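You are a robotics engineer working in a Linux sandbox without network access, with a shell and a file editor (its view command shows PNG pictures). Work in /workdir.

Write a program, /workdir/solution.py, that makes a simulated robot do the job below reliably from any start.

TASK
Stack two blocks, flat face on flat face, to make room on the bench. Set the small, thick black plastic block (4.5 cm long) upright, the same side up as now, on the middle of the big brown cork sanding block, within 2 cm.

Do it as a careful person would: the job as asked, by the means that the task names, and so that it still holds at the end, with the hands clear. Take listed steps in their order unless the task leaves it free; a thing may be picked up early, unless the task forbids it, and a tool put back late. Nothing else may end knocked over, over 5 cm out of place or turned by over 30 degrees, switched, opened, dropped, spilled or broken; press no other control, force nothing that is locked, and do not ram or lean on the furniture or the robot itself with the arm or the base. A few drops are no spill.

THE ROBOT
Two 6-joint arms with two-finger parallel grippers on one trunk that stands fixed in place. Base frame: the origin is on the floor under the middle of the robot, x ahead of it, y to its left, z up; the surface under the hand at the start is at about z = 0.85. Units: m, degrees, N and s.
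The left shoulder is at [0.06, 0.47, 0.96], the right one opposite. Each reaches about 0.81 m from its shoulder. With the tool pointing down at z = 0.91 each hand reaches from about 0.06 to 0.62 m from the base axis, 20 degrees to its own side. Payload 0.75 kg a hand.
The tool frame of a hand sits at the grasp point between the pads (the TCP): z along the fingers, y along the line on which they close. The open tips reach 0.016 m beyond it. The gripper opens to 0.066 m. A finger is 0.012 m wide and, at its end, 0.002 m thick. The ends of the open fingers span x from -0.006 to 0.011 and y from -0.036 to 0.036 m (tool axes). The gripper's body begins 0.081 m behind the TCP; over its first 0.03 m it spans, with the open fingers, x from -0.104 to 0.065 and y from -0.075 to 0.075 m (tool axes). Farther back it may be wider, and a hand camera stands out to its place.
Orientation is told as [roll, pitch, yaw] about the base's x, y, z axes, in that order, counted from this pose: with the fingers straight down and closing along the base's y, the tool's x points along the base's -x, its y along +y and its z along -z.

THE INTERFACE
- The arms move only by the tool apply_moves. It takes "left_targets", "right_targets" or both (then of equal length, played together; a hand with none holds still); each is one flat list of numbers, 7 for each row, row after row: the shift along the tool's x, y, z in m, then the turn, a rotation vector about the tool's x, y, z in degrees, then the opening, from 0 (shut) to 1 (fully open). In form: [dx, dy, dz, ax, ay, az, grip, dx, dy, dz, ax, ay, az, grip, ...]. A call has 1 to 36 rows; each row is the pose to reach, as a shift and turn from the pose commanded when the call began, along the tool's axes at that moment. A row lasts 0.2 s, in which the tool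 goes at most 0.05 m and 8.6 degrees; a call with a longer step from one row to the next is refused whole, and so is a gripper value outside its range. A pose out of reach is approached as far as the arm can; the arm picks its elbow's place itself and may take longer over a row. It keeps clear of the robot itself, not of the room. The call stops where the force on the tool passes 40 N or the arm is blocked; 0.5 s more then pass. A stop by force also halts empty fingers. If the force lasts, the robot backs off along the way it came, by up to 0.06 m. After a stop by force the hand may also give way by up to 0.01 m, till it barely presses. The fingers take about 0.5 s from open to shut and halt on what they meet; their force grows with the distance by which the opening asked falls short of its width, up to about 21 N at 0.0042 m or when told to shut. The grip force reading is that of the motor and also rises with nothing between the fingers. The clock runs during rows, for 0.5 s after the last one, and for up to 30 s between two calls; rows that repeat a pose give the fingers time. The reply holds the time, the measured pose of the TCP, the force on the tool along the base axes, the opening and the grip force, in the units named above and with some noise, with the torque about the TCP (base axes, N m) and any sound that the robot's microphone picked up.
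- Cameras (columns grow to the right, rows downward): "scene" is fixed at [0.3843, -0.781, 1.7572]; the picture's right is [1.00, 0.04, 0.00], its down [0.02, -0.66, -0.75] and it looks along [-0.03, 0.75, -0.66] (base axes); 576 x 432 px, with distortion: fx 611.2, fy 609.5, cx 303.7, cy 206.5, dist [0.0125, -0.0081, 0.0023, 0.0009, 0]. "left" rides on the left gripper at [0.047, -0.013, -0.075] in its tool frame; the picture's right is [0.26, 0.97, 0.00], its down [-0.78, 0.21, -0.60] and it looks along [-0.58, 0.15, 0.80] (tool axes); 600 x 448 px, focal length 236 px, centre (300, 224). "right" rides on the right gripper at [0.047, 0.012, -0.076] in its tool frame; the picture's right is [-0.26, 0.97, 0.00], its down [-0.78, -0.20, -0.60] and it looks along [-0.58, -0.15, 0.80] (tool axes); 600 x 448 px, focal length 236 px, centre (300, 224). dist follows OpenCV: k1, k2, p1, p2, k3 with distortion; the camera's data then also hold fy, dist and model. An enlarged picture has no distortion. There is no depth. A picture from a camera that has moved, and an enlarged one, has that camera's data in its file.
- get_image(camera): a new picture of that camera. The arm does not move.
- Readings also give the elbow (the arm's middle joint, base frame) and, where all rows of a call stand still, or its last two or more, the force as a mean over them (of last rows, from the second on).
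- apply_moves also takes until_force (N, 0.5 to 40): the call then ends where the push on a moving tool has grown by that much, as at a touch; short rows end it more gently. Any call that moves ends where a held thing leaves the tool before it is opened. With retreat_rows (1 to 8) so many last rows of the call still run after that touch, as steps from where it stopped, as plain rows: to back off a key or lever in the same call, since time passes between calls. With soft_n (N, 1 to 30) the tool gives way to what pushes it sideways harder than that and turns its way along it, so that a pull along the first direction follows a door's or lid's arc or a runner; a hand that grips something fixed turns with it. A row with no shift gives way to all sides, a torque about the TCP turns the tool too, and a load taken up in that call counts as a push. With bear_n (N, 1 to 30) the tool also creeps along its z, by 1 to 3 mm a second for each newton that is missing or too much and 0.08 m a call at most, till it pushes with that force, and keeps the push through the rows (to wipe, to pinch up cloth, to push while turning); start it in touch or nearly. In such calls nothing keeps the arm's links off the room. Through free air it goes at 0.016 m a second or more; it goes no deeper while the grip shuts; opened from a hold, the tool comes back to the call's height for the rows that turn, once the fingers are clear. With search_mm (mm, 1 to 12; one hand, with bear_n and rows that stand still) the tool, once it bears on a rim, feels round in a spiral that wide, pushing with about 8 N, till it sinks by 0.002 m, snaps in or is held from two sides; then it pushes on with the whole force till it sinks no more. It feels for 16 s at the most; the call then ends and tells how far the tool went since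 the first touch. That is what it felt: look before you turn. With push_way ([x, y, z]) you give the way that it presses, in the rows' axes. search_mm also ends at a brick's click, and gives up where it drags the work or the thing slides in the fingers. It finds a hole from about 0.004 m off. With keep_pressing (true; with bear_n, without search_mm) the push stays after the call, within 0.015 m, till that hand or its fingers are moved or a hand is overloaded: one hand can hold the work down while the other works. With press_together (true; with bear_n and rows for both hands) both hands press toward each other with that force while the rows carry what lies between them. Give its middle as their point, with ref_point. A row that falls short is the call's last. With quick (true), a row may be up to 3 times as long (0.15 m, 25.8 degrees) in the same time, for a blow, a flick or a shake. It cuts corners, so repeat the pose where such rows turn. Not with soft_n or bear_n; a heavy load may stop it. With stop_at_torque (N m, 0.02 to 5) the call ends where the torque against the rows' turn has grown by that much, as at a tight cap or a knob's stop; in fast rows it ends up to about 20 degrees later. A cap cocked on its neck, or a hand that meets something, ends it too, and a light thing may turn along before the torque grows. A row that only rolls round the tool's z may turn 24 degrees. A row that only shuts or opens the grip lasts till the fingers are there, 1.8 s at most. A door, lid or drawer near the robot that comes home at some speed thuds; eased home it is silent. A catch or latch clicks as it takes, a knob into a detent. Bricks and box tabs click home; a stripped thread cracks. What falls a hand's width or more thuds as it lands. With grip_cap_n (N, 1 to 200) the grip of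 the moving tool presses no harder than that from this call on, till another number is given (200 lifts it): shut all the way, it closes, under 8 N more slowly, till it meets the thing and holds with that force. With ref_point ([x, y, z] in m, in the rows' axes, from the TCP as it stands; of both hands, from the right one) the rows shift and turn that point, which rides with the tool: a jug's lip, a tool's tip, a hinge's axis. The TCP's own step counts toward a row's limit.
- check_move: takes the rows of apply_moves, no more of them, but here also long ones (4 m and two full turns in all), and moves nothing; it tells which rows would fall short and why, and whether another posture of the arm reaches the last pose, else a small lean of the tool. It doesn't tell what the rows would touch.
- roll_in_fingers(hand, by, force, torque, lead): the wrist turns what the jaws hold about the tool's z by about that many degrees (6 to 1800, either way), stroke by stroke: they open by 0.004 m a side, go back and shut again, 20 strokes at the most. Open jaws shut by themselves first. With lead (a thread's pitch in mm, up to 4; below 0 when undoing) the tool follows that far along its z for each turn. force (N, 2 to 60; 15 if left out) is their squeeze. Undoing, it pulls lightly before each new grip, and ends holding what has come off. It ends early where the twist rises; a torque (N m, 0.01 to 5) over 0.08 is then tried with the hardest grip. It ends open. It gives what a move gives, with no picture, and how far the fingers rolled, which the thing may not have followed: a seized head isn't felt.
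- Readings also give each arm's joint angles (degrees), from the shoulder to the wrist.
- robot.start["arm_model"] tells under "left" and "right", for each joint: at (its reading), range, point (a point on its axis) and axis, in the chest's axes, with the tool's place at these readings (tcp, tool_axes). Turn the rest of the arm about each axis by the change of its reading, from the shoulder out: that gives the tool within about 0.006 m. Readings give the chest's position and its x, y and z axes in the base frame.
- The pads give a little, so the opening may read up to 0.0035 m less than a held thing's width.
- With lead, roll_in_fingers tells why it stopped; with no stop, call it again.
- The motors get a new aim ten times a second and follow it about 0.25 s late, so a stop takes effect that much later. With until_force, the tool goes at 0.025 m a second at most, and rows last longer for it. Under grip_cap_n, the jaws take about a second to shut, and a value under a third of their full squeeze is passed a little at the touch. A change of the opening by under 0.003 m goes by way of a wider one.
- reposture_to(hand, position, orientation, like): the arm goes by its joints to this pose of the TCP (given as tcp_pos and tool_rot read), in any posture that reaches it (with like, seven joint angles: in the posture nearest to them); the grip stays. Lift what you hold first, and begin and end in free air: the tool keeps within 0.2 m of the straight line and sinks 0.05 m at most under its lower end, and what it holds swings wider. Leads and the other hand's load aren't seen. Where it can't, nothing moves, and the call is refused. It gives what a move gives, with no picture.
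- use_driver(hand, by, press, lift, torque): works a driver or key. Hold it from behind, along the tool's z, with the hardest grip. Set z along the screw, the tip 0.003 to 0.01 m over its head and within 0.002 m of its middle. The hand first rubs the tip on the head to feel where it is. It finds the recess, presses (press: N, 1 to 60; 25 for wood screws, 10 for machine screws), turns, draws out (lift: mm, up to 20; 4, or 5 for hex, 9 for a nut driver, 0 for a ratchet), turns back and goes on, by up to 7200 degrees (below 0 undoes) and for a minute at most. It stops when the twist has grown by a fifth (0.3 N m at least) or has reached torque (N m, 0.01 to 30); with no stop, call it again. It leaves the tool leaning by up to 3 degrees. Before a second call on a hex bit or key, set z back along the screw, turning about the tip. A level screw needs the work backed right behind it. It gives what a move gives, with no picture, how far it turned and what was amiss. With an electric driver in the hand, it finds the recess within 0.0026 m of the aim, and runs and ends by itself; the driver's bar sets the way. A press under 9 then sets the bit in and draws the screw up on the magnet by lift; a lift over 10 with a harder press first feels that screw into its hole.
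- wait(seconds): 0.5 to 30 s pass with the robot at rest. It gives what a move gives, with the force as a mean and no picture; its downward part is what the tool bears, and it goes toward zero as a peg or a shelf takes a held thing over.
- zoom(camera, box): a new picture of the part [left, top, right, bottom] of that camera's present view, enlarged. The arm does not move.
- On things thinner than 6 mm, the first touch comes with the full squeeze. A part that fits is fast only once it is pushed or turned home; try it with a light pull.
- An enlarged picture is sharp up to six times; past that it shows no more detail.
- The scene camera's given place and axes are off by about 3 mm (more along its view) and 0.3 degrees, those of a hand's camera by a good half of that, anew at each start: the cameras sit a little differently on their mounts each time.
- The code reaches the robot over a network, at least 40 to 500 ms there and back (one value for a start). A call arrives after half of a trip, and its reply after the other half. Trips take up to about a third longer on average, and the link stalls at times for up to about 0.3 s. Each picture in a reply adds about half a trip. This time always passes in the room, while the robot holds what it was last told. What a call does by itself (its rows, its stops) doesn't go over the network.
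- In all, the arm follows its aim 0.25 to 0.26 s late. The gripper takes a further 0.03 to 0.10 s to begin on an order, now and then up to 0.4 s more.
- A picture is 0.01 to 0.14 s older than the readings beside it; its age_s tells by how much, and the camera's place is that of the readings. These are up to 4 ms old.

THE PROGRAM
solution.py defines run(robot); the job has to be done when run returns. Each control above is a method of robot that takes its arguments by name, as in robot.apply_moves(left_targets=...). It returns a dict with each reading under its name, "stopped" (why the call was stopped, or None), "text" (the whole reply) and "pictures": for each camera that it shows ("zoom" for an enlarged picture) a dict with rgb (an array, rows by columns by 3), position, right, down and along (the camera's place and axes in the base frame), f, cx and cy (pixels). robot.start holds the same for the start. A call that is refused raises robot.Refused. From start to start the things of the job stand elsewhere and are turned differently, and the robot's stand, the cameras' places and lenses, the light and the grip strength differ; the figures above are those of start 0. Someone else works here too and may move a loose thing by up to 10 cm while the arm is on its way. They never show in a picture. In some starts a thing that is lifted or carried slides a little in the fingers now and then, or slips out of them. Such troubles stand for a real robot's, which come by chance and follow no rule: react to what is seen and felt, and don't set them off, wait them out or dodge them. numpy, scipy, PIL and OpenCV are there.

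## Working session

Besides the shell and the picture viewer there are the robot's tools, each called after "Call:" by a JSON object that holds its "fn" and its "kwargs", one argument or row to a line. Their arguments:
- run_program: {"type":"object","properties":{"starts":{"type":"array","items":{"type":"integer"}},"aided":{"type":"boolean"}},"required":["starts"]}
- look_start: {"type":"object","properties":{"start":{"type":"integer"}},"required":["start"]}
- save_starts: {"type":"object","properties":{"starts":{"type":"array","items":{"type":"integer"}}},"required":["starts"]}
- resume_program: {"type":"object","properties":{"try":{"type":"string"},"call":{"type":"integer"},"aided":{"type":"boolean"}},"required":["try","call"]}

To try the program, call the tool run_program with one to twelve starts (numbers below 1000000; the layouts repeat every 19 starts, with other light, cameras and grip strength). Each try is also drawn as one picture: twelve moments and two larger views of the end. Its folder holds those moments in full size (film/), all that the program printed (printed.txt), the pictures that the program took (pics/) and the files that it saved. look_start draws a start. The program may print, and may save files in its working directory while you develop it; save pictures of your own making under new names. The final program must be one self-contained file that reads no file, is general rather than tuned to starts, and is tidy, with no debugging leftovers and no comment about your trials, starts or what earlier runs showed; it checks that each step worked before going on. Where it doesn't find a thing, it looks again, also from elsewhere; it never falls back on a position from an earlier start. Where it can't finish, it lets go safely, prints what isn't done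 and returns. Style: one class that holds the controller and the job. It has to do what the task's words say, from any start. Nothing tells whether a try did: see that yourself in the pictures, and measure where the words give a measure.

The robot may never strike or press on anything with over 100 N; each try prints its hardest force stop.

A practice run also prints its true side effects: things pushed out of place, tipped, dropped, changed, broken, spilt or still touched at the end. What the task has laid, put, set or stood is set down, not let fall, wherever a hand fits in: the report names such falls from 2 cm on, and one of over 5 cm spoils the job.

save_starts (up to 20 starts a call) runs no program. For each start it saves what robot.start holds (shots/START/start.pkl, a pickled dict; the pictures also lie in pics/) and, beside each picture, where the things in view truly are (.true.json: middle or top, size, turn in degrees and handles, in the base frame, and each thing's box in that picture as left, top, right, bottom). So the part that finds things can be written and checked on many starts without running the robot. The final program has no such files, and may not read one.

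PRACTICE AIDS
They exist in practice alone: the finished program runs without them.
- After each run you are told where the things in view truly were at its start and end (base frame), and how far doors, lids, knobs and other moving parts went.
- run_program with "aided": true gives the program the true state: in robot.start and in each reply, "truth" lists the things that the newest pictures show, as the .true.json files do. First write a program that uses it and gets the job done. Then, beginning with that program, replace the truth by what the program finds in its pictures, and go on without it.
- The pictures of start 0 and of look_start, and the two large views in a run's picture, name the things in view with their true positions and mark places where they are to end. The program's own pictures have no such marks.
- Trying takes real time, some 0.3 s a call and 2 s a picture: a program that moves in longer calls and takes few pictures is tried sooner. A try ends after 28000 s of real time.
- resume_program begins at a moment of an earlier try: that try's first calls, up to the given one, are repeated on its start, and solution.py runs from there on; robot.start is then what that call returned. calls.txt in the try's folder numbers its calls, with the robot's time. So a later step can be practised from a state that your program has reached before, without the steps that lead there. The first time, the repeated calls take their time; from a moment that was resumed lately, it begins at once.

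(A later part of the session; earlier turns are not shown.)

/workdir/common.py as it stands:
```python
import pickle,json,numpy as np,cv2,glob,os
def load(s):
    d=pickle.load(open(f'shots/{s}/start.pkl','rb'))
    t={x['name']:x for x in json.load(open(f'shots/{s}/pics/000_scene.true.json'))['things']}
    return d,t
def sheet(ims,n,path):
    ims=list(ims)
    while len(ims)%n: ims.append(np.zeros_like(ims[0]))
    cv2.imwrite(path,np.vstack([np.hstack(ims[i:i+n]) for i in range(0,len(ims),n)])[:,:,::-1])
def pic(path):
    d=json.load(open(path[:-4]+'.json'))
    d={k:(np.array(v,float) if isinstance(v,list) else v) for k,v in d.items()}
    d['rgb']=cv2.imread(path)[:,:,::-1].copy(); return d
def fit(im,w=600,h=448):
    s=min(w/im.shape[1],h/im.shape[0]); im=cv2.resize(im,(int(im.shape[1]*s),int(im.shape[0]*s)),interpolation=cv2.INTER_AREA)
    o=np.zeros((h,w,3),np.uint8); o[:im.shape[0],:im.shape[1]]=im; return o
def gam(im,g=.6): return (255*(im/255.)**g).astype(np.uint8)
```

```bash
cd /workdir && cat core.py
```

```text
"""Set the small black block on the middle of the cork sanding block.

Poses are 4 x 4 matrices in the base frame. The pose of a block has its origin
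in the middle of the underside, x along the longer side and z up.
"""

import cv2
import numpy as np
from scipy import ndimage
from scipy.spatial.transform import Rotation

BENCH = 0.85
WORK_AREA = np.array([0.44, 0.0, BENCH])
WORK_RADIUS = 0.42
SIZES = {"block": np.array([0.045, 0.024, 0.016]),
         "cork": np.array([0.110, 0.062, 0.030])}
BEVEL = 0.001
CELL = 0.004
CLUTTER_HEIGHT = 0.04

SIDES = {"left": 1, "right": -1}
JOINTS = [0, 1, 3, 4, 5, 6]
FINGERS_DOWN = np.diag([-1.0, 1.0, -1.0, 1.0])
FULL_OPENING = 0.066
EASY_REACH = 0.578
FULL_REACH = 0.598
TRAVEL_HEIGHT = BENCH + 0.16
CARRY_CLEARANCE = 0.013
# How far each joint's command has to lead it, turning backward and forward.
JOINT_DRAG = np.radians([[-0.2, -2.0, -1.0, -0.3, -0.2, -0.3],
                         [0.2, -0.1, 0.1, 0.3, 0.3, 0.3]])

WANTED_OFFSET = 0.010
ALLOWED_OFFSET = 0.020
ROUNDS = 10


class BlockStacker:
    """Finds both blocks, drives the arms and checks the stack."""

    def __init__(self, robot):
        self.robot = robot
        self.reading = robot.start
        self.scene_eye = robot.start["pictures"]["scene"]["position"]
        self.chest = np.eye(4)
        self.chest[:3, :3] = np.transpose(robot.start["chest axes"])
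        self.chest[:3, 3] = robot.start["chest position"]
        self.opening = dict.fromkeys(SIDES, FULL_OPENING)
        self.drag = {hand: JOINT_DRAG.copy() for hand in SIDES}
        self.command, self.aim, self.lead = {}, {}, {}
        self.held = {}
        self.seen = {}
        ticks = np.arange(-WORK_RADIUS, WORK_RADIUS, CELL)
        grid = np.meshgrid(ticks, ticks, [0.0], indexing="ij")
        self.cells = np.concatenate(grid, axis=-1) + WORK_AREA
        self.heights = np.zeros(self.cells.shape[:2])

    # ---------------------------------------------------------------- geometry

    @staticmethod
    def frame(position=(0, 0, 0), turn=(0, 0, 0)):
        pose = np.eye(4)
        pose[:3, :3] = Rotation.from_rotvec(turn).as_matrix()
        pose[:3, 3] = position
        return pose

    @staticmethod
    def between(start, end):
        """Shift and rotation vector from start to end, in start's axes."""
        change = np.linalg.inv(start) @ end
        return change[:3, 3], Rotation.from_matrix(change[:3, :3]).as_rotvec()

    @staticmethod
    def heading(pose):
        return np.arctan2(pose[1, 0], pose[0, 0])

    @staticmethod
    def apart(first, second):
        """Level distance between two poses."""
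        return np.linalg.norm(first[:2, 3] - second[:2, 3])

    def raised(self, pose, height):
        return self.frame((0, 0, height)) @ pose

    def facing(self, pose, heading):
        """The pose turned about its own z to this heading."""
        return pose @ self.frame(turn=(0, 0, heading - self.heading(pose)))

    def levelled(self, pose, height):
        """The pose set level at a height above the bench."""
        return self.frame((*pose[:2, 3], BENCH + height), (0, 0, self.heading(pose)))

    def line(self, start, end, stride, swing):
        """Poses from start to end, at most stride and swing (degrees) apart."""
        shift, turn = self.between(start, end)
        count = int(max(np.linalg.norm(shift) / stride,
                        np.degrees(np.linalg.norm(turn)) / swing)) + 1
        return [start @ self.frame(shift * part, turn * part)
                for part in np.arange(1, count + 1) / count]

    # ------------------------------------------------------------------ vision

    @staticmethod
    def project(view, points):
        ray = points - view["position"]
        depth = np.maximum(ray @ view["along"], 1e-3)
        x, y = ray @ view["right"] / depth, ray @ view["down"] / depth
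        if view.get("dist") is not None:
            k1, k2, p1, p2, k3 = view["dist"]
            rr = np.minimum(x * x + y * y, 1.0)
            radial = 1 + rr * (k1 + rr * (k2 + rr * k3))
            x, y = (x * radial + 2 * p1 * x * y + p2 * (rr + 2 * x * x),
                    y * radial + 2 * p2 * x * y + p1 * (rr + 2 * y * y))
        return view["cx"] + view["f"] * x, view["cy"] + view.get("fy", view["f"]) * y

    def sample(self, view, layer, points):
        """A picture layer's values at points in space; NaN outside the picture."""
        column, row = self.project(view, points)
        return ndimage.map_coordinates(layer, [row - 0.5, column - 0.5], order=1, cval=np.nan)

    @staticmethod
    def analyse(picture):
        """Add layers that tell both blocks from the yellow wood and its shadows.

        Each block gets a shade that rises outward across its outline, and a
        mask of the pixels that may belong to it.
        """
        smooth = cv2.GaussianBlur(picture["rgb"].astype(np.float32), (0, 0), 0.8)
        red, green, blue = cv2.split(smooth + 6)
        hue = (green - blue) / np.maximum(red - blue, 8)
        saturation = (red - blue) / red
        yellow = np.log(green / blue) - 1.5 * np.log(red / green)
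        woody = np.minimum(yellow, 0.35) + 0.5 * np.log(green)
        warm = np.maximum(2.2 * red - 1.2 * blue, 1)
        wood = (woody > np.percentile(woody, 95) - 0.35) & (saturation > 0.25)
        if not wood.any():
            wood[:] = True
        woody -= np.median(woody[wood])
        warm /= np.median(warm[wood])
        brown = ((woody < -0.15) & (abs(hue - 0.43) < 0.22) & (saturation > 0.25)
                 & (warm > np.where(saturation > 0.48, 0.3, 0.42)))
        return dict(picture,
                    block=(np.log(np.clip(warm, 0.2, 1) + 0.2), np.float32(warm < 0.52)),
                    cork=(np.maximum(woody, -0.9), np.float32(brown)),
                    black=np.float32((warm < 0.42) & ~brown))

    def look(self, camera):
        return self.analyse(self.robot.get_image(camera=camera)["pictures"][camera])

    def look_closer(self, camera, view, size, pose):
        """An enlarged picture of a box that the view shows."""
        rows, columns = view["rgb"].shape[:2]
        whole = np.array([columns, rows])
        pixels = np.transpose(self.project(view, self.corners(size, pose)))
        low, high = np.clip([pixels.min(0), pixels.max(0)], 0, whole)
        half = whole / 2 * np.clip(1.8 * max((high - low) / whole), 1 / 6, 1)
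        middle = np.clip((low + high) / 2, half, whole - half)
        box = [int(round(edge)) for edge in (*(middle - half), *(middle + half))]
        return self.analyse(self.robot.zoom(camera=camera, box=box)["pictures"]["zoom"])

    @staticmethod
    def corners(size, pose):
        unit = np.array([(x, y, z) for x in (-0.5, 0.5) for y in (-0.5, 0.5) for z in (0, 1)])
        return unit * size @ pose[:3, :3].T + pose[:3, 3]

    @staticmethod
    def outline(size, poses, eye, count):
        """Points on a box's edges, their outward normals and share of its outline."""
        axes = np.eye(3)
        along, first, second = np.stack([(axes[i], a * axes[i - 1], b * axes[i - 2])
                                         for i in range(3) for a in (-1, 1) for b in (-1, 1)], 1)
        half = size / 2 - BEVEL
        to_base = poses[:, :3, :3].transpose(0, 2, 1)
        centres = poses[:, :3, 3] + poses[:, :3, 2] * size[2] / 2
        eyes = np.einsum("nij,nj->ni", to_base, eye - centres)
        on_rim = (eyes @ first.T > abs(first) @ half) != (eyes @ second.T > abs(second) @ half)
        middles = (first + second) * half
        rays = middles - eyes[:, None]
        normals = np.cross(along, rays / np.linalg.norm(rays, axis=-1, keepdims=True))
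        slant = np.linalg.norm(normals, axis=-1) + 1e-9
        normals *= (np.sign((normals * middles).sum(-1)) / slant)[..., None]
        spacing = (np.arange(count) + 0.5) / count * 1.8 - 0.9
        points = (middles + BEVEL * normals)[:, :, None] + (along * half)[:, None] * spacing[:, None]
        shares = np.repeat(on_rim * slant * (along @ size), count, 1)
        return (points.reshape(len(poses), -1, 3) @ to_base + centres[:, None],
                np.repeat(normals @ to_base, count, 1),
                shares / shares.sum(1, keepdims=True))

    def candidates(self, view, name, size, surface, radius):
        """The likeliest rough poses of a box on a surface, around its origin."""
        shade, mask = view[name]
        possible = np.maximum(mask, view["black"])
        margin = 0.002 + 0.08 * size.min()
        axes, rise = surface[:3, :2], surface[:3, 2] * size[2] / 2
        ticks = np.arange(-radius, radius, margin)
        offsets = np.stack(np.meshgrid(ticks, ticks), -1).reshape(-1, 2)
        centres = offsets[np.hypot(*offsets.T) < radius] @ axes.T + surface[:3, 3] + rise
        angles = np.arange(12) * np.pi / 6
        ring = np.c_[np.cos(angles), np.sin(angles)] @ axes.T
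        core = self.sample(view, mask, centres[:, None] + ring * 0.35 * size[1]) > 0.5
        centres = centres[core.mean(1) > 0.3]
        around = self.sample(view, possible, centres[:, None] + ring * 0.9 * size.max()) < 0.5
        centres = centres[around.mean(1) > 0.1]
        if not len(centres):
            return []
        yaws = np.arange(15) * np.pi / 15
        scores = []
        for yaw in yaws:
            poses = np.tile(surface @ self.frame(turn=(0, 0, yaw)), (len(centres), 1, 1))
            poses[:, :3, 3] = centres - rise
            points, normals, shares = self.outline(size, poses, view["position"], 3)
            inner, outer = points - margin * normals, points + margin * normals
            contrast = self.sample(view, shade, outer) - self.sample(view, shade, inner)
            edge = np.clip(contrast / 0.3, 0, 1) * self.sample(view, mask, inner)
            hollow = 1 - self.sample(view, possible, (inner + centres[:, None]) / 2)
            scores.append(np.nansum(shares * edge, 1) - np.nansum(shares * hollow, 1))
        best_yaw, score = yaws[np.argmax(scores, 0)], np.max(scores, 0)
        found = []
        while len(found) < 4 and score.max() > 0.2:
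            best = score.argmax()
            pose = surface @ self.frame(turn=(0, 0, best_yaw[best]))
            pose[:3, 3] = centres[best] - rise
            found.append(pose)
            score[np.linalg.norm(centres - centres[best], axis=1) < 0.3 * size.max()] = 0
        return found

    def fit(self, view, name, size, pose, pivot, height_doubt, tilt_doubt):
        """Fit a box's outline to the edges in a view.

        The surface under it may rise at the pivot and tilt about it by the
        given doubts. Returns the pose, the share of the outline that lies on
        edges, and the share that is hidden.
        """
        shade, mask = view[name]
        pivot = self.frame(pivot)
        local = np.linalg.inv(pivot) @ pose
        prior = np.array([0.1, 0.1, height_doubt, tilt_doubt, tilt_doubt, 1]) ** -2
        pixel = abs((pose[:3, 3] - view["position"]) @ view["along"]) / view["f"]
        gap, noise = max(0.0005, 1.5 * pixel), 0.0002 + 0.3 * pixel
        change = np.zeros(6)
        for window in np.geomspace(0.004 + 0.2 * size.min(), 0.0015, 8):
            points, normals, shares = self.outline(size, pose[None], view["position"], 14)
            points, normals, shares = points[shares > 0], normals[shares > 0], shares[shares > 0]
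            steps = np.linspace(-1, 1, 61) * max(window, 2.5 * pixel)
            probes, out = points[:, None] + normals[:, None] * steps[:, None], normals[:, None]
            rise = np.nan_to_num(self.sample(view, shade, probes + gap * out)
                                 - self.sample(view, shade, probes - gap * out))
            own = self.sample(view, mask, probes - (gap + 0.0015) * out) > 0.5
            best = np.argmax(rise * own * (1 - 0.3 * abs(steps / steps[-1])), 1)
            peak = (rise * own)[np.arange(len(best)), best]
            near_peak = abs(steps - steps[best, None]) < 2 * gap
            ridge = np.maximum(rise - 0.6 * peak[:, None], 0) * near_peak + 1e-12
            misses, sharp = ridge @ steps / ridge.sum(1), peak > 0.1
            slopes = np.c_[normals, np.cross(points - pivot[:3, 3] - change[:3], normals)]
            update = np.zeros(6)
            for power in (1, 2, 2, 2, 2):
                outlying = 1 + ((misses - slopes @ update) / max(window / 3, 2 * noise)) ** 2
                weights = 25 * sharp * shares / noise ** 2 / outlying ** power
                update = np.linalg.solve(slopes.T * weights @ slopes + np.diag(prior),
                                         slopes.T @ (weights * misses) - prior * change)
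            change += update
            pose = pivot @ self.frame(change[:3], change[3:]) @ local
        matched = sharp & (abs(misses - slopes @ update) < 0.012 * size.max() + pixel)
        hidden = ~(self.sample(view, view["black"], points + 3 * gap * normals) < 0.5)
        return pose, shares @ matched, shares @ (hidden & ~matched)

    @staticmethod
    def convincing(matched, hidden, least):
        return matched >= least and matched >= 0.75 * (1 - hidden)

    def find_in_scene(self, view, name, size):
        """A box's pose on the bench or on the cork by the fixed camera, or None."""
        roughs = self.candidates(view, name, size, self.frame(WORK_AREA), WORK_RADIUS)
        if name == "block":
            roughs[:0] = self.candidates(view, name, size, self.cork_top(self.seen["cork"]), 0.06)[:1]
        best, best_match = None, 0.0
        for rough in roughs:
            close = self.look_closer("scene", view, size, rough)
            pose, matched, hidden = self.fit(close, name, size, rough, rough[:3, 3], 1e-4, 1e-3)
            if self.convincing(matched, hidden, 0.6) and matched > best_match:
                best, best_match = pose, matched
            if best_match > 0.9:
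                break
        return best

    def find_by_hand(self, hand, view, name, size, guess, radius, least, tilt_doubt=0.06):
        """A box's pose near a guess, as this arm's readings place it, or None."""
        tcp = self.tool(hand)[:3, 3]
        fits = [self.fit(view, name, size, rough, tcp, 0.006, tilt_doubt)
                for rough in [guess, *self.candidates(view, name, size, guess, radius)]]
        fits = [fit for fit in fits if self.convincing(*fit[1:], least)]
        return max(fits, key=lambda fit: fit[1])[0] if fits else None

    def cork_top(self, cork):
        return cork @ self.frame((0, 0, SIZES["cork"][2]))

    def map_heights(self, view):
        """Estimate how high everything but the black block stands on the bench."""
        clutter = np.uint8(view["cork"][0] < -0.5)
        for name, pose in self.seen.items():
            pixels = np.transpose(self.project(view, self.corners(SIZES[name] + 0.008, pose)))
            cv2.fillConvexPoly(clutter, cv2.convexHull(np.int32(pixels)), 0)
        clutter = np.float32(cv2.morphologyEx(clutter, cv2.MORPH_CLOSE, np.ones((5, 5))))
        levels = np.linspace(0, CLUTTER_HEIGHT, 8, endpoint=False)
< truncated lines 306-467 >
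...angle in SIDES[hand] * np.radians([-25, 15, 55])]
        spot = max(spots, key=distance_of_shadow)
        if np.linalg.norm(self.tool(hand)[:3, 3] - spot) > 0.04:
            self.leave_by_gate(hand)
            self.move(hand, self.frame(spot) @ FINGERS_DOWN)

    def leave_by_gate(self, hand):
        """Go to the pose between an arm's parking places and the work area."""
        gate = self.shoulder(hand) + (0.2, -0.2 * SIDES[hand], 0.12)
        self.travel(hand, self.frame(gate) @ FINGERS_DOWN)

    # ---------------------------------------------------------------- planning

    def grip_pose(self, site, tilt, back=0.0):
        """The tool with its fingertips on a site, leaning along the site's x."""
        lowest = 0.016 * np.cos(tilt) + 0.006 * abs(np.sin(tilt))
        lean = self.frame((-0.005 * np.sin(tilt), 0, lowest), (0, -tilt, 0))
        return site @ lean @ self.frame((0, 0, back)) @ FINGERS_DOWN

    def strain(self, hand, site, tilt):
        """Cost of gripping at a site: zero within easy reach, infinite beyond reach."""
        stretch = self.stretch(hand, self.raised(self.grip_pose(site, tilt), 0.02))
        return np.inf if stretch > FULL_REACH - 0.003 else max(stretch - EASY_REACH, 0) / 0.003

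    def turned_to_reach(self, hand, site, heading, tilt):
        """The site, turned from this heading no farther than the arm needs."""
        outward = site[:3, 3] - self.shoulder(hand)
        swing = (np.arctan2(outward[1], outward[0]) - heading + np.pi) % (2 * np.pi) - np.pi
        options = [self.facing(site, heading + part * swing) for part in np.linspace(0, 1, 6)]
        for part, option in zip(np.linspace(1, 0, 6), options):
            relaxed = self.stretch(hand, self.grip_pose(option, tilt)) < EASY_REACH - 0.015
            if relaxed and abs(part * swing) < np.radians(75):
                return option
        return options[-1]

    def crowding(self, tool, opening):
        """Cost of how deep the fingers and the hand would stick in other things."""
        hull = [(x * (0.006 + 0.55 * up), side * (opening / 2 + y * (0.002 + 0.5 * up)), 0.016 - up)
                for up in (0, 0.012, 0.024, 0.036) for x in (-1, 0, 1) for side in (-1, 1) for y in (0, 1)]
        hull += [(0.06, y, -0.075) for y in (-0.02, 0, 0.02)]
        points = np.array(hull) @ tool[:3, :3].T + tool[:3, 3]
        cost = 0.0
        for slack, weight in ((0.003, 150), (0.008, 40)):
            nearby = points[:, None, :2] + slack * np.array([(1, 0), (-1, 0), (0, 1), (0, -1)])
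            index = np.moveaxis((nearby - self.cells[0, 0, :2]) / CELL, -1, 0)
            heights = ndimage.map_coordinates(self.heights, index, order=1).max(1)
            cost += weight * max((heights + BENCH - points[:, 2]).max(), 0)
        return cost

    def grasps(self, block):
        """Every way to grip the block at this pose, each with its cost."""
        length, breadth = SIZES["block"][:2]
        for hand in SIDES:
            outward = block[:3, 3] - self.shoulder(hand)
            for quarter in range(4):
                site = block @ self.frame(turn=(0, 0, quarter * np.pi / 2))
                if site[:3, 0] @ outward < -0.1 * np.linalg.norm(outward):
                    continue
                width = length if quarter % 2 else breadth
                for tilt in np.radians(np.arange(0, 51, 5)):
                    tool = self.grip_pose(site, tilt)
                    squeeze, opening = min(
                        (self.crowding(tool, gap) + 0.008 / (gap - width), gap)
                        for gap in np.minimum(width + np.array([0.014, 0.02, 0.034]), FULL_OPENING))
                    cost = self.strain(hand, site, tilt) + squeeze + quarter % 2 + (tilt / 0.55) ** 4
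                    if np.isfinite(cost):
                        yield dict(cost=cost, hand=hand, site=site, tilt=tilt, width=width, opening=opening)

    def relay_site(self, block):
        """A free place on the bench within reach of both arms."""
        room = ndimage.distance_transform_edt(self.heights == 0) * CELL
        farthest = np.max([np.linalg.norm((self.cells - self.shoulder(hand))[..., :2], axis=-1)
                           for hand in SIDES], 0)
        way = np.linalg.norm(self.cells - block[:3, 3], axis=-1)
        cost = 12 * np.maximum(0.075 - room, 0) + 6 * np.maximum(farthest - 0.59, 0) + way
        return self.frame(self.cells[np.unravel_index(cost.argmin(), cost.shape)])

    def stacking_plans(self, block):
        """Every way to take the block from this pose straight to the cork."""
        top = self.cork_top(self.seen["cork"])
        for grasp in self.grasps(block):
            goal = self.turned_to_reach(grasp["hand"], top, self.heading(grasp["site"]), grasp["tilt"])
            cost = grasp["cost"] + self.strain(grasp["hand"], goal, grasp["tilt"])
            yield dict(grasp, cost=cost, goal=goal, on_cork=True)

    def relay_plans(self, block):
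        """Every way to put the block where a second grasp takes it to the cork."""
        spot, grasps = self.relay_site(block), list(self.grasps(block))
        for heading in np.radians([-40, -20, 0, 20, 40]):
            goal = self.facing(spot, heading)
            onward = min((plan["cost"] for plan in self.stacking_plans(goal)), default=np.inf)
            for grasp in grasps:
                cost = grasp["cost"] + self.strain(grasp["hand"], goal, grasp["tilt"]) + onward + 1
                yield dict(grasp, cost=cost, goal=goal, on_cork=False)

    def plan(self):
        block = self.seen["block"]
        plans = [*self.stacking_plans(block), *self.relay_plans(block)]
        plans = [plan for plan in plans if np.isfinite(plan["cost"])]
        if not plans:
            raise RuntimeError("the blocks are out of reach")
        return min(plans, key=lambda plan: plan["cost"])

    # ----------------------------------------------------------------- the job

    def search_by_hand(self, name, size):
        """Look over the bench with the hand cameras, first where the thing last was."""
        spots = [WORK_AREA + (x, y, 0) for y in (0.06, -0.06, 0.2, -0.2) for x in (-0.06, 0.08)]
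        if name in self.seen:
            spots.insert(0, np.append(self.seen[name][:2, 3], BENCH))
        for spot in spots:
            hand, other = ("left", "right") if spot[1] > 0 else ("right", "left")
            self.park(other)
            self.come_out(hand)
            self.travel(hand, self.grip_pose(self.frame(spot), 0.2, 0.15))
            view = self.look(hand)
            if name == "block":
                cork = self.find_by_hand(hand, view, "cork", SIZES["cork"], self.seen["cork"], 0.05, 0.5)
                if cork is not None:
                    pose = self.find_by_hand(hand, view, name, size, self.cork_top(cork), 0.06, 0.7, 0.02)
                    if pose is not None and self.between(cork, pose)[0][2] > SIZES["cork"][2] / 2:
                        return self.levelled(self.seen["cork"] @ np.linalg.inv(cork) @ pose, SIZES["cork"][2])
            pose = self.find_by_hand(hand, view, name, size, self.frame(spot), 0.16, 0.7)
            if pose is not None:
                spot = np.append(pose[:2, 3], BENCH)
                self.travel(hand, self.grip_pose(self.frame(spot), 0.2, 0.1))
                pose = self.find_by_hand(hand, self.look(hand), name, size, pose, 0.05, 0.6)
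            if pose is not None:
                return self.levelled(pose, 0.0)
        raise RuntimeError(f"the {name} is nowhere to be seen")

    def come_out(self, hand):
        if self.apart(self.tool(hand), self.frame(self.shoulder(hand))) < 0.25:
            self.leave_by_gate(hand)

    def survey(self):
        """With the arms out of the way, locate both blocks and the clutter."""
        for hand in SIDES:
            self.park(hand)
        view = self.look("scene")
        for name in ("cork", "block"):
            pose = self.find_in_scene(view, name, SIZES[name])
            self.seen[name] = self.search_by_hand(name, SIZES[name]) if pose is None else pose
        self.map_heights(view)

    def sight_block(self, hand, site):
        """The site under the block, corrected by the hand's camera."""
        along = abs(site[:3, 0] @ self.seen["block"][:3, 0]) > 0.7
        quarter = self.frame(turn=(0, 0, 0 if along else np.pi / 2))
        block = self.find_by_hand(hand, self.look(hand), "block", SIZES["block"], site @ quarter, 0.045, 0.55)
        if block is None:
            raise RuntimeError("the block is no longer where it was")
        found = block @ quarter
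        if found[:3, 0] @ site[:3, 0] < 0:
            found = found @ self.frame(turn=(0, 0, np.pi))
        if self.apart(found, site) > 0.035 or found[:3, 0] @ site[:3, 0] < 0.95:
            raise RuntimeError("the block has been moved")
        return found

    def pick(self, plan):
        """Close in on the block by sight, feel for the surface beside it and grip it."""
        hand, site, tilt = plan["hand"], plan["site"], plan["tilt"]
        for other in SIDES:
            if other != hand:
                self.park(other)
        self.come_out(hand)
        self.travel(hand, self.grip_pose(site, tilt, 0.09))
        site = self.sight_block(hand, site)
        self.move(hand, self.within_reach(hand, self.grip_pose(site, tilt, 0.042 / np.cos(tilt))), stride=0.015)
        site = self.sight_block(hand, site)
        self.set_fingers(hand, plan["opening"])
        grip = self.grip_pose(site, tilt)
        self.settle(hand, self.raised(self.grip_pose(site, tilt, 0.015), 0.01), 0.0025)
        self.move(hand, self.raised(grip, 0.009), stride=0.006)
        if not self.touch_down(hand, 0.025) or abs(self.tool(hand)[2, 3] - grip[2, 3]) > 0.011:
            raise RuntimeError("the fingers did not get down beside the block")
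        self.set_fingers(hand, 0.0)
        if not self.grips(hand, plan["width"]):
            raise RuntimeError("the fingers missed the block")
        self.held[hand] = plan["width"]
        return self.tool(hand) @ np.linalg.inv(self.grip_pose(np.eye(4), tilt))

    def carry(self, plan, site):
        """Carry the block to above the goal, no higher than the things on the way need."""
        hand, tilt, start, end = plan["hand"], plan["tilt"], plan["site"], plan["goal"]
        goal = end.copy()
        goal[:3, :3] = site[:3, :3] @ start[:3, :3].T @ end[:3, :3]
        goal[:3, 3] += site[:3, 3] - start[:3, 3]
        length = max(self.apart(start, end), 1e-6)
        way = (end[:2, 3] - start[:2, 3]) / length
        offsets = self.cells[..., :2] - start[:2, 3]
        ahead, aside = offsets @ way, abs(offsets @ (-way[1], way[0]))
        in_way = (ahead > 0.01) & (ahead < length + 0.04) & (aside < 0.04) & (self.heights > 0.006)
        high = max(BENCH + self.heights[in_way].max(initial=0), start[2, 3], end[2, 3])
        free = np.clip(ahead[in_way].min(initial=np.inf) - 0.06, 0, length)
        first = self.raised(self.grip_pose(site, tilt), CARRY_CLEARANCE)
        last = self.raised(self.grip_pose(goal, tilt), CARRY_CLEARANCE)
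        shift, turn = self.between(first, self.raised(last, start[2, 3] - end[2, 3]))
        foot = first @ self.frame(shift * free / length, turn * free / length)
        self.move(hand, first, stride=0.006)
        self.settle(hand, first, 0.005)
        self.move(hand, self.within_reach(hand, foot), stride=0.02)
        crest = self.within_reach(hand, self.raised(foot, high - start[2, 3]))
        self.settle(hand, crest, 0.004)
        self.move(hand, self.within_reach(hand, self.raised(last, high - end[2, 3])), stride=0.02)
        return goal

    def centre_on_cork(self, plan, goal):
        """Bring the held block over the middle of the cork by the hand's camera."""
        hand, tilt = plan["hand"], plan["tilt"]
        turn = self.heading(self.seen["cork"]) - self.heading(plan["goal"])
        for _ in range(4):
            guess = goal @ self.frame((0, 0, -SIZES["cork"][2]), (0, 0, turn))
            cork = self.find_by_hand(hand, self.look(hand), "cork", SIZES["cork"], guess, 0.13, 0.3, 0.015)
            if cork is None:
                raise RuntimeError("the cork is no longer where it was")
            goal = self.frame(self.cork_top(cork)[:3, 3] - goal[:3, 3]) @ goal
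            above = self.raised(self.grip_pose(goal, tilt), CARRY_CLEARANCE)
            if self.apart(self.tool(hand), above) < 0.004:
                break
            self.move(hand, above, stride=0.012)
        return goal

    def set_down(self, plan, goal):
        """Lower the block until it rests, let go and draw the fingers back."""
        hand, tilt = plan["hand"], plan["tilt"]
        self.move(hand, self.raised(self.grip_pose(goal, tilt), 0.007), stride=0.005)
        if not self.touch_down(hand, 0.03):
            raise RuntimeError("nothing bears the block")
        self.withdraw(hand)

    def withdraw(self, hand):
        """Let go just enough not to drag what the fingertips touch, rise, and open."""
        if self.opening[hand] == 0:
            self.set_fingers(hand, min(self.reading[f"{hand}_finger_gap"] + 0.009, FULL_OPENING))
        back = self.raised(self.tool(hand) @ self.frame((0, 0, -0.03)), 0.03)
        self.move(hand, self.within_reach(hand, back), stride=0.01)
        self.opening[hand] = FULL_OPENING

    def recover(self):
        """Put down whatever is held, open the hands and lift them clear."""
        for hand in SIDES:
            if hand in self.held:
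                self.touch_down(hand, self.tool(hand)[2, 3] - BENCH + 0.01)
            if self.tool(hand)[2, 3] < TRAVEL_HEIGHT:
                self.withdraw(hand)
                self.travel(hand, self.raised(self.tool(hand), TRAVEL_HEIGHT - self.tool(hand)[2, 3]))
                self.reset_command(hand)

    def stack_offset(self):
        """How far the block is from the cork's middle; infinite if it is not on it."""
        block, top = self.seen["block"], self.cork_top(self.seen["cork"])
        return self.apart(block, top) if abs(block[2, 3] - top[2, 3]) < 0.01 else np.inf

    def run(self):
        for hand in SIDES:
            self.reset_command(hand)
        for attempt in range(ROUNDS):
            try:
                self.survey()
                if self.stack_offset() < WANTED_OFFSET:
                    print(f"Done: the block lies {1000 * self.stack_offset():.0f} mm from the cork's middle.")
                    return
                plan = self.plan()
                goal = self.carry(plan, self.pick(plan))
                if plan["on_cork"]:
                    goal = self.centre_on_cork(plan, goal)
                self.set_down(plan, goal)
            except (RuntimeError, self.robot.Refused) as trouble:
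                print(f"Starting over: {trouble}.")
                self.recover()
        print("Not done: the black block is not on the middle of the cork block.")


def run(robot):
    BlockStacker(robot).run()
```

```bash
cd /workdir && cat dbg.py && cat show.py && ls runs
```

```text
# ---- development tracing ----
import functools as _ft, time as _time
import pickle as _pk
_TR={}; _N=[0]
def _f(x):
    if isinstance(x,np.ndarray) and x.shape==(4,4):
        T=x@FINGERS_DOWN if x[2,2]<0 else x
        return '[%.1f %.1f %.1f|%.1f %.1f %.1f]'%(*(x[:3,3]*1000),*Rotation.from_matrix(T[:3,:3]).as_euler('xyz',degrees=True))
    if isinstance(x,dict): return 'view' if 'rgb' in x else '{'+' '.join(k+'='+_f(v) for k,v in x.items())+'}'
    if isinstance(x,(list,tuple)): return '('+' '.join(_f(v) for v in x)+')'
    if isinstance(x,np.ndarray): return '~'
    if isinstance(x,float): return '%.3f'%x
    return str(x)
def _log(s):
    with open('trace.txt','a') as f: f.write(s+'\n')
def _wrap(name):
    fn=getattr(BlockStacker,name,None)
    if fn is None: return
    @_ft.wraps(fn)
    def w(self,*a,**k):
        try: r=fn(self,*a,**k)
        except Exception as e:
            _log('%.1f %s RAISED %s'%(self.reading['time'],name,e)); raise
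        t=self.reading['time']
        if name in('steer','set_fingers'):
            h=a[0]; T=self.tool(h)
            err=np.round((T[:3,3]-a[1][-1][:3,3])*1000,1) if name=='steer' else ''
            _log('%.1f  %s %s at %s err %s F %s gap %.1f/%.0f'%(t,name,h[0],_f(T),err,self.reading[h+'_wrist_force'],1000*self.reading[h+'_finger_gap'],self.reading[h+'_grasp_force']))
        elif name=='fit': _log('%.1f   fit %s %s'%(t,a[1],_f(r)))
        else: _log('%.1f %s %s -> %s'%(t,name,' '.join(x for x in a if isinstance(x,str)),_f(r)))
        if name in('find_by_hand','find_in_scene','fit'):
            strip=lambda x:('view',x['n']) if isinstance(x,dict) else x
            with open('finds.pkl','ab') as f: _pk.dump(dict(name=name,a=[strip(x) for x in a],k=k,r=r,truth=dict(_TR),seen=dict(self.seen),reading={k:v for k,v in self.reading.items() if k not in('pictures','truth','text')}),f)
        if name=='plan':
            im=cv2.applyColorMap(np.uint8(self.heights/.04*255),cv2.COLORMAP_VIRIDIS)
            for T,c in((r['site'],(0,0,255)),(r['goal'],(255,255,255))):
                i,j=((T[:2,3]-self.cells[0,0,:2])/CELL).astype(int); cv2.circle(im,(int(j),int(i)),3,c,-1)
            cv2.imwrite('map_%03d.png'%t,im)
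        return r
    setattr(BlockStacker,name,w)
for _n in 'steer set_fingers fit find_in_scene find_by_hand search_by_hand plan touch_down pick carry centre_on_cork set_down recover stack_offset sight_cork sight_block tip_over'.split(): _wrap(_n)
_run=run
def run(robot):
    class P:
        last=_TR
        def __getattr__(s,n):
            v=getattr(robot,n)
            if n in('start','Refused'): return v
            def call(**k):
                r=v(**k)
                for p in (r.get('pictures') or {}).values(): p['n']=_N[0]; _log('   pic %d %s'%(_N[0],k.get('camera'))); _N[0]+=1
                if r.get('stopped'): _log('STOPPED %s'%r['stopped'])
                ex=[x for x in r if not x.startswith(('left','right','chest','time','truth','stopped','text','pictures','taken')) and 'times;' not in x]
                if ex: _log('EXTRA %s'%{x:r[x] for x in ex})
                for t in r.get('truth') or []:
                    if t['name'] in('droop block','sanding block'):
                        d=(t['centre'],t['yaw'],t['tilt'])
                        if s.last.get(t['name'])!=d: _log('    TRUTH %s %s'%(t['name'],d)); s.last[t['name']]=d
                return r
            return call
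    _run(P())
import sys
from common import *
from core import *
# usage: show.py [-l] cols width run:idx,idx ...
a=sys.argv[1:]; layers=a[0]=='-l'; a=a[1:] if layers else a
cols,w=int(a[0]),int(a[1]); ims=[]
for x in a[2:]:
    run,ids=x.split(':')
    for i in ids.split(','):
        for f in sorted(glob.glob(f'runs/{run}/pics/{int(i):03d}_*.png')):
            p=pic(f); im=p['rgb'].copy(); cv2.putText(im,run[4:]+' '+i,(5,25),0,.8,(0,255,0),2); ims.append(im)
            if layers:
                v=BlockStacker.analyse(p); g=lambda z:np.dstack([np.uint8(np.clip(220+150*z,0,255))]*3)
                ims+=[(np.dstack([v['cork'][1],v['block'][1],v['black']])*255).astype(np.uint8),g(v['block'][0]),g(v['cork'][0])]
sheet([fit(i,w,w*3//4) for i in ims],cols,'view/a.png')
002_start0
003_start1
003_start10
003_start11
004_start0
004_start5
005_start0
005_start1
005_start2
005_start3
005_start4
005_start6
005_start7
005_start8
```

```bash
cd /workdir && sed -n 296,480p core.py
```

```text
    def map_heights(self, view):
        """Estimate how high everything but the black block stands on the bench."""
        clutter = np.uint8(view["cork"][0] < -0.5)
        for name, pose in self.seen.items():
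            pixels = np.transpose(self.project(view, self.corners(SIZES[name] + 0.008, pose)))
            cv2.fillConvexPoly(clutter, cv2.convexHull(np.int32(pixels)), 0)
        clutter = np.float32(cv2.morphologyEx(clutter, cv2.MORPH_CLOSE, np.ones((5, 5))))
        levels = np.linspace(0, CLUTTER_HEIGHT, 8, endpoint=False)
        blocked = [~(self.sample(view, clutter, self.cells + (0, 0, z)) < 0.5) for z in levels]
        self.heights = np.cumprod(blocked, 0).sum(0) * levels[1]
        cork = self.seen["cork"]
        local = (self.cells - cork[:3, 3]) @ cork[:3, :2]
        self.heights[(abs(local) < SIZES["cork"][:2] / 2).all(-1)] = SIZES["cork"][2]

    # -------------------------------------------------------------------- arms

    def tool(self, hand):
        turn = Rotation.from_euler("xyz", self.reading[f"{hand}_tool_rot"], degrees=True)
        return self.frame(self.reading[f"{hand}_tcp_pos"], turn.as_rotvec()) @ FINGERS_DOWN

    def shoulder(self, hand):
        return (self.chest @ self.frame(self.robot.start["arm_model"][hand]["point"][1]))[:3, 3]

    def stretch(self, hand, tool):
        """Distance from the shoulder to the wrist with the tool at this pose."""
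        model = self.robot.start["arm_model"][hand]
        length = np.linalg.norm(np.subtract(model["tcp"], model["point"][5]))
        return np.linalg.norm(tool[:3, 3] - length * tool[:3, 2] - self.shoulder(hand))

    def forward(self, hand, angles):
        """The tool's pose and Jacobian at these joint angles."""
        model = self.robot.start["arm_model"][hand]
        link, axes, points = self.chest, [], []
        for joint, angle in zip(JOINTS, angles):
            axis, point = np.array(model["axis"][joint]), np.array(model["point"][joint])
            axes.append(link[:3, :3] @ axis)
            points.append(link[:3, :3] @ point + link[:3, 3])
            turn = axis * (angle - np.radians(model["at"][joint]))
            link = link @ self.frame(point, turn) @ self.frame(-point)
        rest = Rotation.from_matrix(np.transpose(model["tool_axes"])).as_rotvec()
        tool = link @ self.frame(model["tcp"], rest)
        return tool, np.hstack([np.cross(axes, tool[:3, 3] - np.array(points)), axes]).T

    def inverse(self, hand, tool, angles):
        """The joint angles near the given ones that put the tool at this pose."""
        for _ in range(30):
            reached, jacobian = self.forward(hand, angles)
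            error = np.concatenate([reached[:3, :3] @ part for part in self.between(reached, tool)])
            if abs(error).max() < 2e-5:
                break
            step = np.linalg.solve(jacobian.T @ jacobian + 1e-4 * np.eye(6), jacobian.T @ error)
            angles = angles + np.clip(step, -0.2, 0.2)
        return angles

    def anchor(self, hand):
        """Note where the joints are and how far their commands lead them."""
        angles = np.radians(self.reading[f"{hand}_joint angles"])[JOINTS]
        self.aim[hand] = self.inverse(hand, self.tool(hand), angles)
        self.lead[hand] = self.inverse(hand, self.command[hand], angles) - self.aim[hand]

    def reset_command(self, hand):
        """Give an absolute order, so that the pose the rows count from is known."""
        self.command[hand] = self.raised(self.tool(hand), 0.01)
        self.reading = self.robot.reposture_to(
            hand=hand, position=self.command[hand][:3, 3].tolist(),
            orientation=list(self.reading[f"{hand}_tool_rot"]),
            like=list(self.reading[f"{hand}_joint angles"]))
        self.anchor(hand)

    def send(self, hand, commands):
        """Play commanded poses; raises if the arm is stopped or the block is lost."""
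        poses = [self.command[hand]]
        for command in commands:
            poses += self.line(poses[-1], command, 0.048, 7.5)
        for first in range(1, len(poses), 20):
            batch, rows = poses[first:first + 20], []
            for pose in batch:
                shift, turn = self.between(self.command[hand], pose)
                rows += [*shift, *np.degrees(turn), self.opening[hand] / FULL_OPENING]
            self.reading = self.robot.apply_moves(**{f"{hand}_targets": list(map(float, rows))})
            stopped = self.reading["stopped"]
            self.command[hand] = self.tool(hand) if stopped else batch[-1]
            if hand in self.held and not self.grips(hand, self.held[hand]):
                del self.held[hand]
                stopped = "the block slipped out"
            if stopped:
                self.anchor(hand)
                raise RuntimeError(f"the {hand} arm stopped: {stopped}")

    def steer(self, hand, goals, stride):
        """Commands along straight lines that lead each joint by its drag."""
        path = [self.forward(hand, self.aim[hand])[0]]
        for goal in goals:
            if self.stretch(hand, goal) > FULL_REACH:
                raise RuntimeError(f"the {hand} arm cannot reach that far")
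            path += self.line(path[-1], goal, stride, 6)
        commands = []
        for pose in path[1:]:
            angles = self.inverse(hand, pose, self.aim[hand])
            turn = angles - self.aim[hand]
            drag = np.choose(turn > 0, self.drag[hand])
            self.lead[hand] += (drag - self.lead[hand]) * np.minimum(abs(turn) / 0.003, 1)
            self.aim[hand] = angles
            commands.append(self.forward(hand, angles + self.lead[hand])[0])
        self.send(hand, commands + commands[-1:])
        return turn

    def move(self, hand, *goals, stride=0.03):
        """Move through free air, and learn the joints' drag from where it ends."""
        turn = self.steer(hand, goals, stride)
        self.anchor(hand)
        if goals[-1][2, 3] < TRAVEL_HEIGHT:
            for joint in np.flatnonzero(abs(turn) > 0.003):
                index = int(turn[joint] > 0), joint
                felt = np.clip(self.lead[hand][joint] - JOINT_DRAG[index], -0.02, 0.02)
                self.drag[hand][index] += 0.7 * (JOINT_DRAG[index] + felt - self.drag[hand][index])

    def settle(self, hand, goal, tolerance=0.003):
        """Move to a pose and correct until the readings agree with it."""
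        for _ in range(4):
            if np.linalg.norm(self.tool(hand)[:3, 3] - goal[:3, 3]) < tolerance:
                return
            self.move(hand, goal, stride=0.012)
        if np.linalg.norm(self.tool(hand)[:3, 3] - goal[:3, 3]) > tolerance + 0.006:
            raise RuntimeError(f"the {hand} hand did not get to its place")

    def touch_down(self, hand, depth):
        """Lower the hand until it stops following, then take the push off."""
        start = self.tool(hand)
        height = start[2, 3]
        for drop in np.arange(0.0025, depth, 0.0025):
            self.steer(hand, [self.raised(start, -drop)], 0.01)
            before, height = height, self.tool(hand)[2, 3]
            if height - (start[2, 3] - drop) > 0.004 and before - height < 0.0007:
                lead = (self.lead[hand] + self.drag[hand].mean(0)) / 2
                self.anchor(hand)
                self.send(hand, [self.forward(hand, self.aim[hand] + lead)[0]])
                self.anchor(hand)
                return True
        self.anchor(hand)
        return False

    def set_fingers(self, hand, opening):
        self.held.pop(hand, None)
        self.opening[hand] = opening
        self.send(hand, [self.command[hand]] * 3)

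    def grips(self, hand, width):
        return abs(self.reading[f"{hand}_finger_gap"] - width + 0.001) < 0.005

    def travel(self, hand, goal):
        """Go to a pose by way of a height that clears the things on the bench."""
        over = [self.raised(pose, max(TRAVEL_HEIGHT - pose[2, 3], 0)) for pose in (self.tool(hand), goal)]
        self.move(hand, *(self.within_reach(hand, pose) for pose in (*over, goal)))

    def within_reach(self, hand, tool):
        """The pose, drawn level toward the shoulder as far as the arm needs."""
        inward = (self.shoulder(hand) - tool[:3, 3]) * (1, 1, 0)
        excess = max(self.stretch(hand, tool) - (EASY_REACH + FULL_REACH) / 2, 0)
        return self.frame(1.2 * excess * inward / np.linalg.norm(inward)) @ tool

    def park(self, hand):
        """Fold the arm up by its shoulder, where it hides the least of the bench."""
        def distance_of_shadow(spot):
            arm = np.array([spot, spot + (0, 0, 0.2)]) - self.scene_eye
            shadow = self.scene_eye + arm * (BENCH - self.scene_eye[2]) / np.minimum(arm[:, 2:], -0.01)
            return min(np.linalg.norm(shadow - WORK_AREA, axis=1).min(), WORK_RADIUS)

        spots = [self.shoulder(hand) + (0.21 * np.cos(angle), 0.21 * np.sin(angle), 0.13)
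                 for angle in SIDES[hand] * np.radians([-25, 15, 55])]
        spot = max(spots, key=distance_of_shadow)
        if np.linalg.norm(self.tool(hand)[:3, 3] - spot) > 0.04:
            self.leave_by_gate(hand)
            self.move(hand, self.frame(spot) @ FINGERS_DOWN)

    def leave_by_gate(self, hand):
        """Go to the pose between an arm's parking places and the work area."""
        gate = self.shoulder(hand) + (0.2, -0.2 * SIDES[hand], 0.12)
        self.travel(hand, self.frame(gate) @ FINGERS_DOWN)

    # ---------------------------------------------------------------- planning

    def grip_pose(self, site, tilt, back=0.0):
        """The tool with its fingertips on a site, leaning along the site's x."""
```

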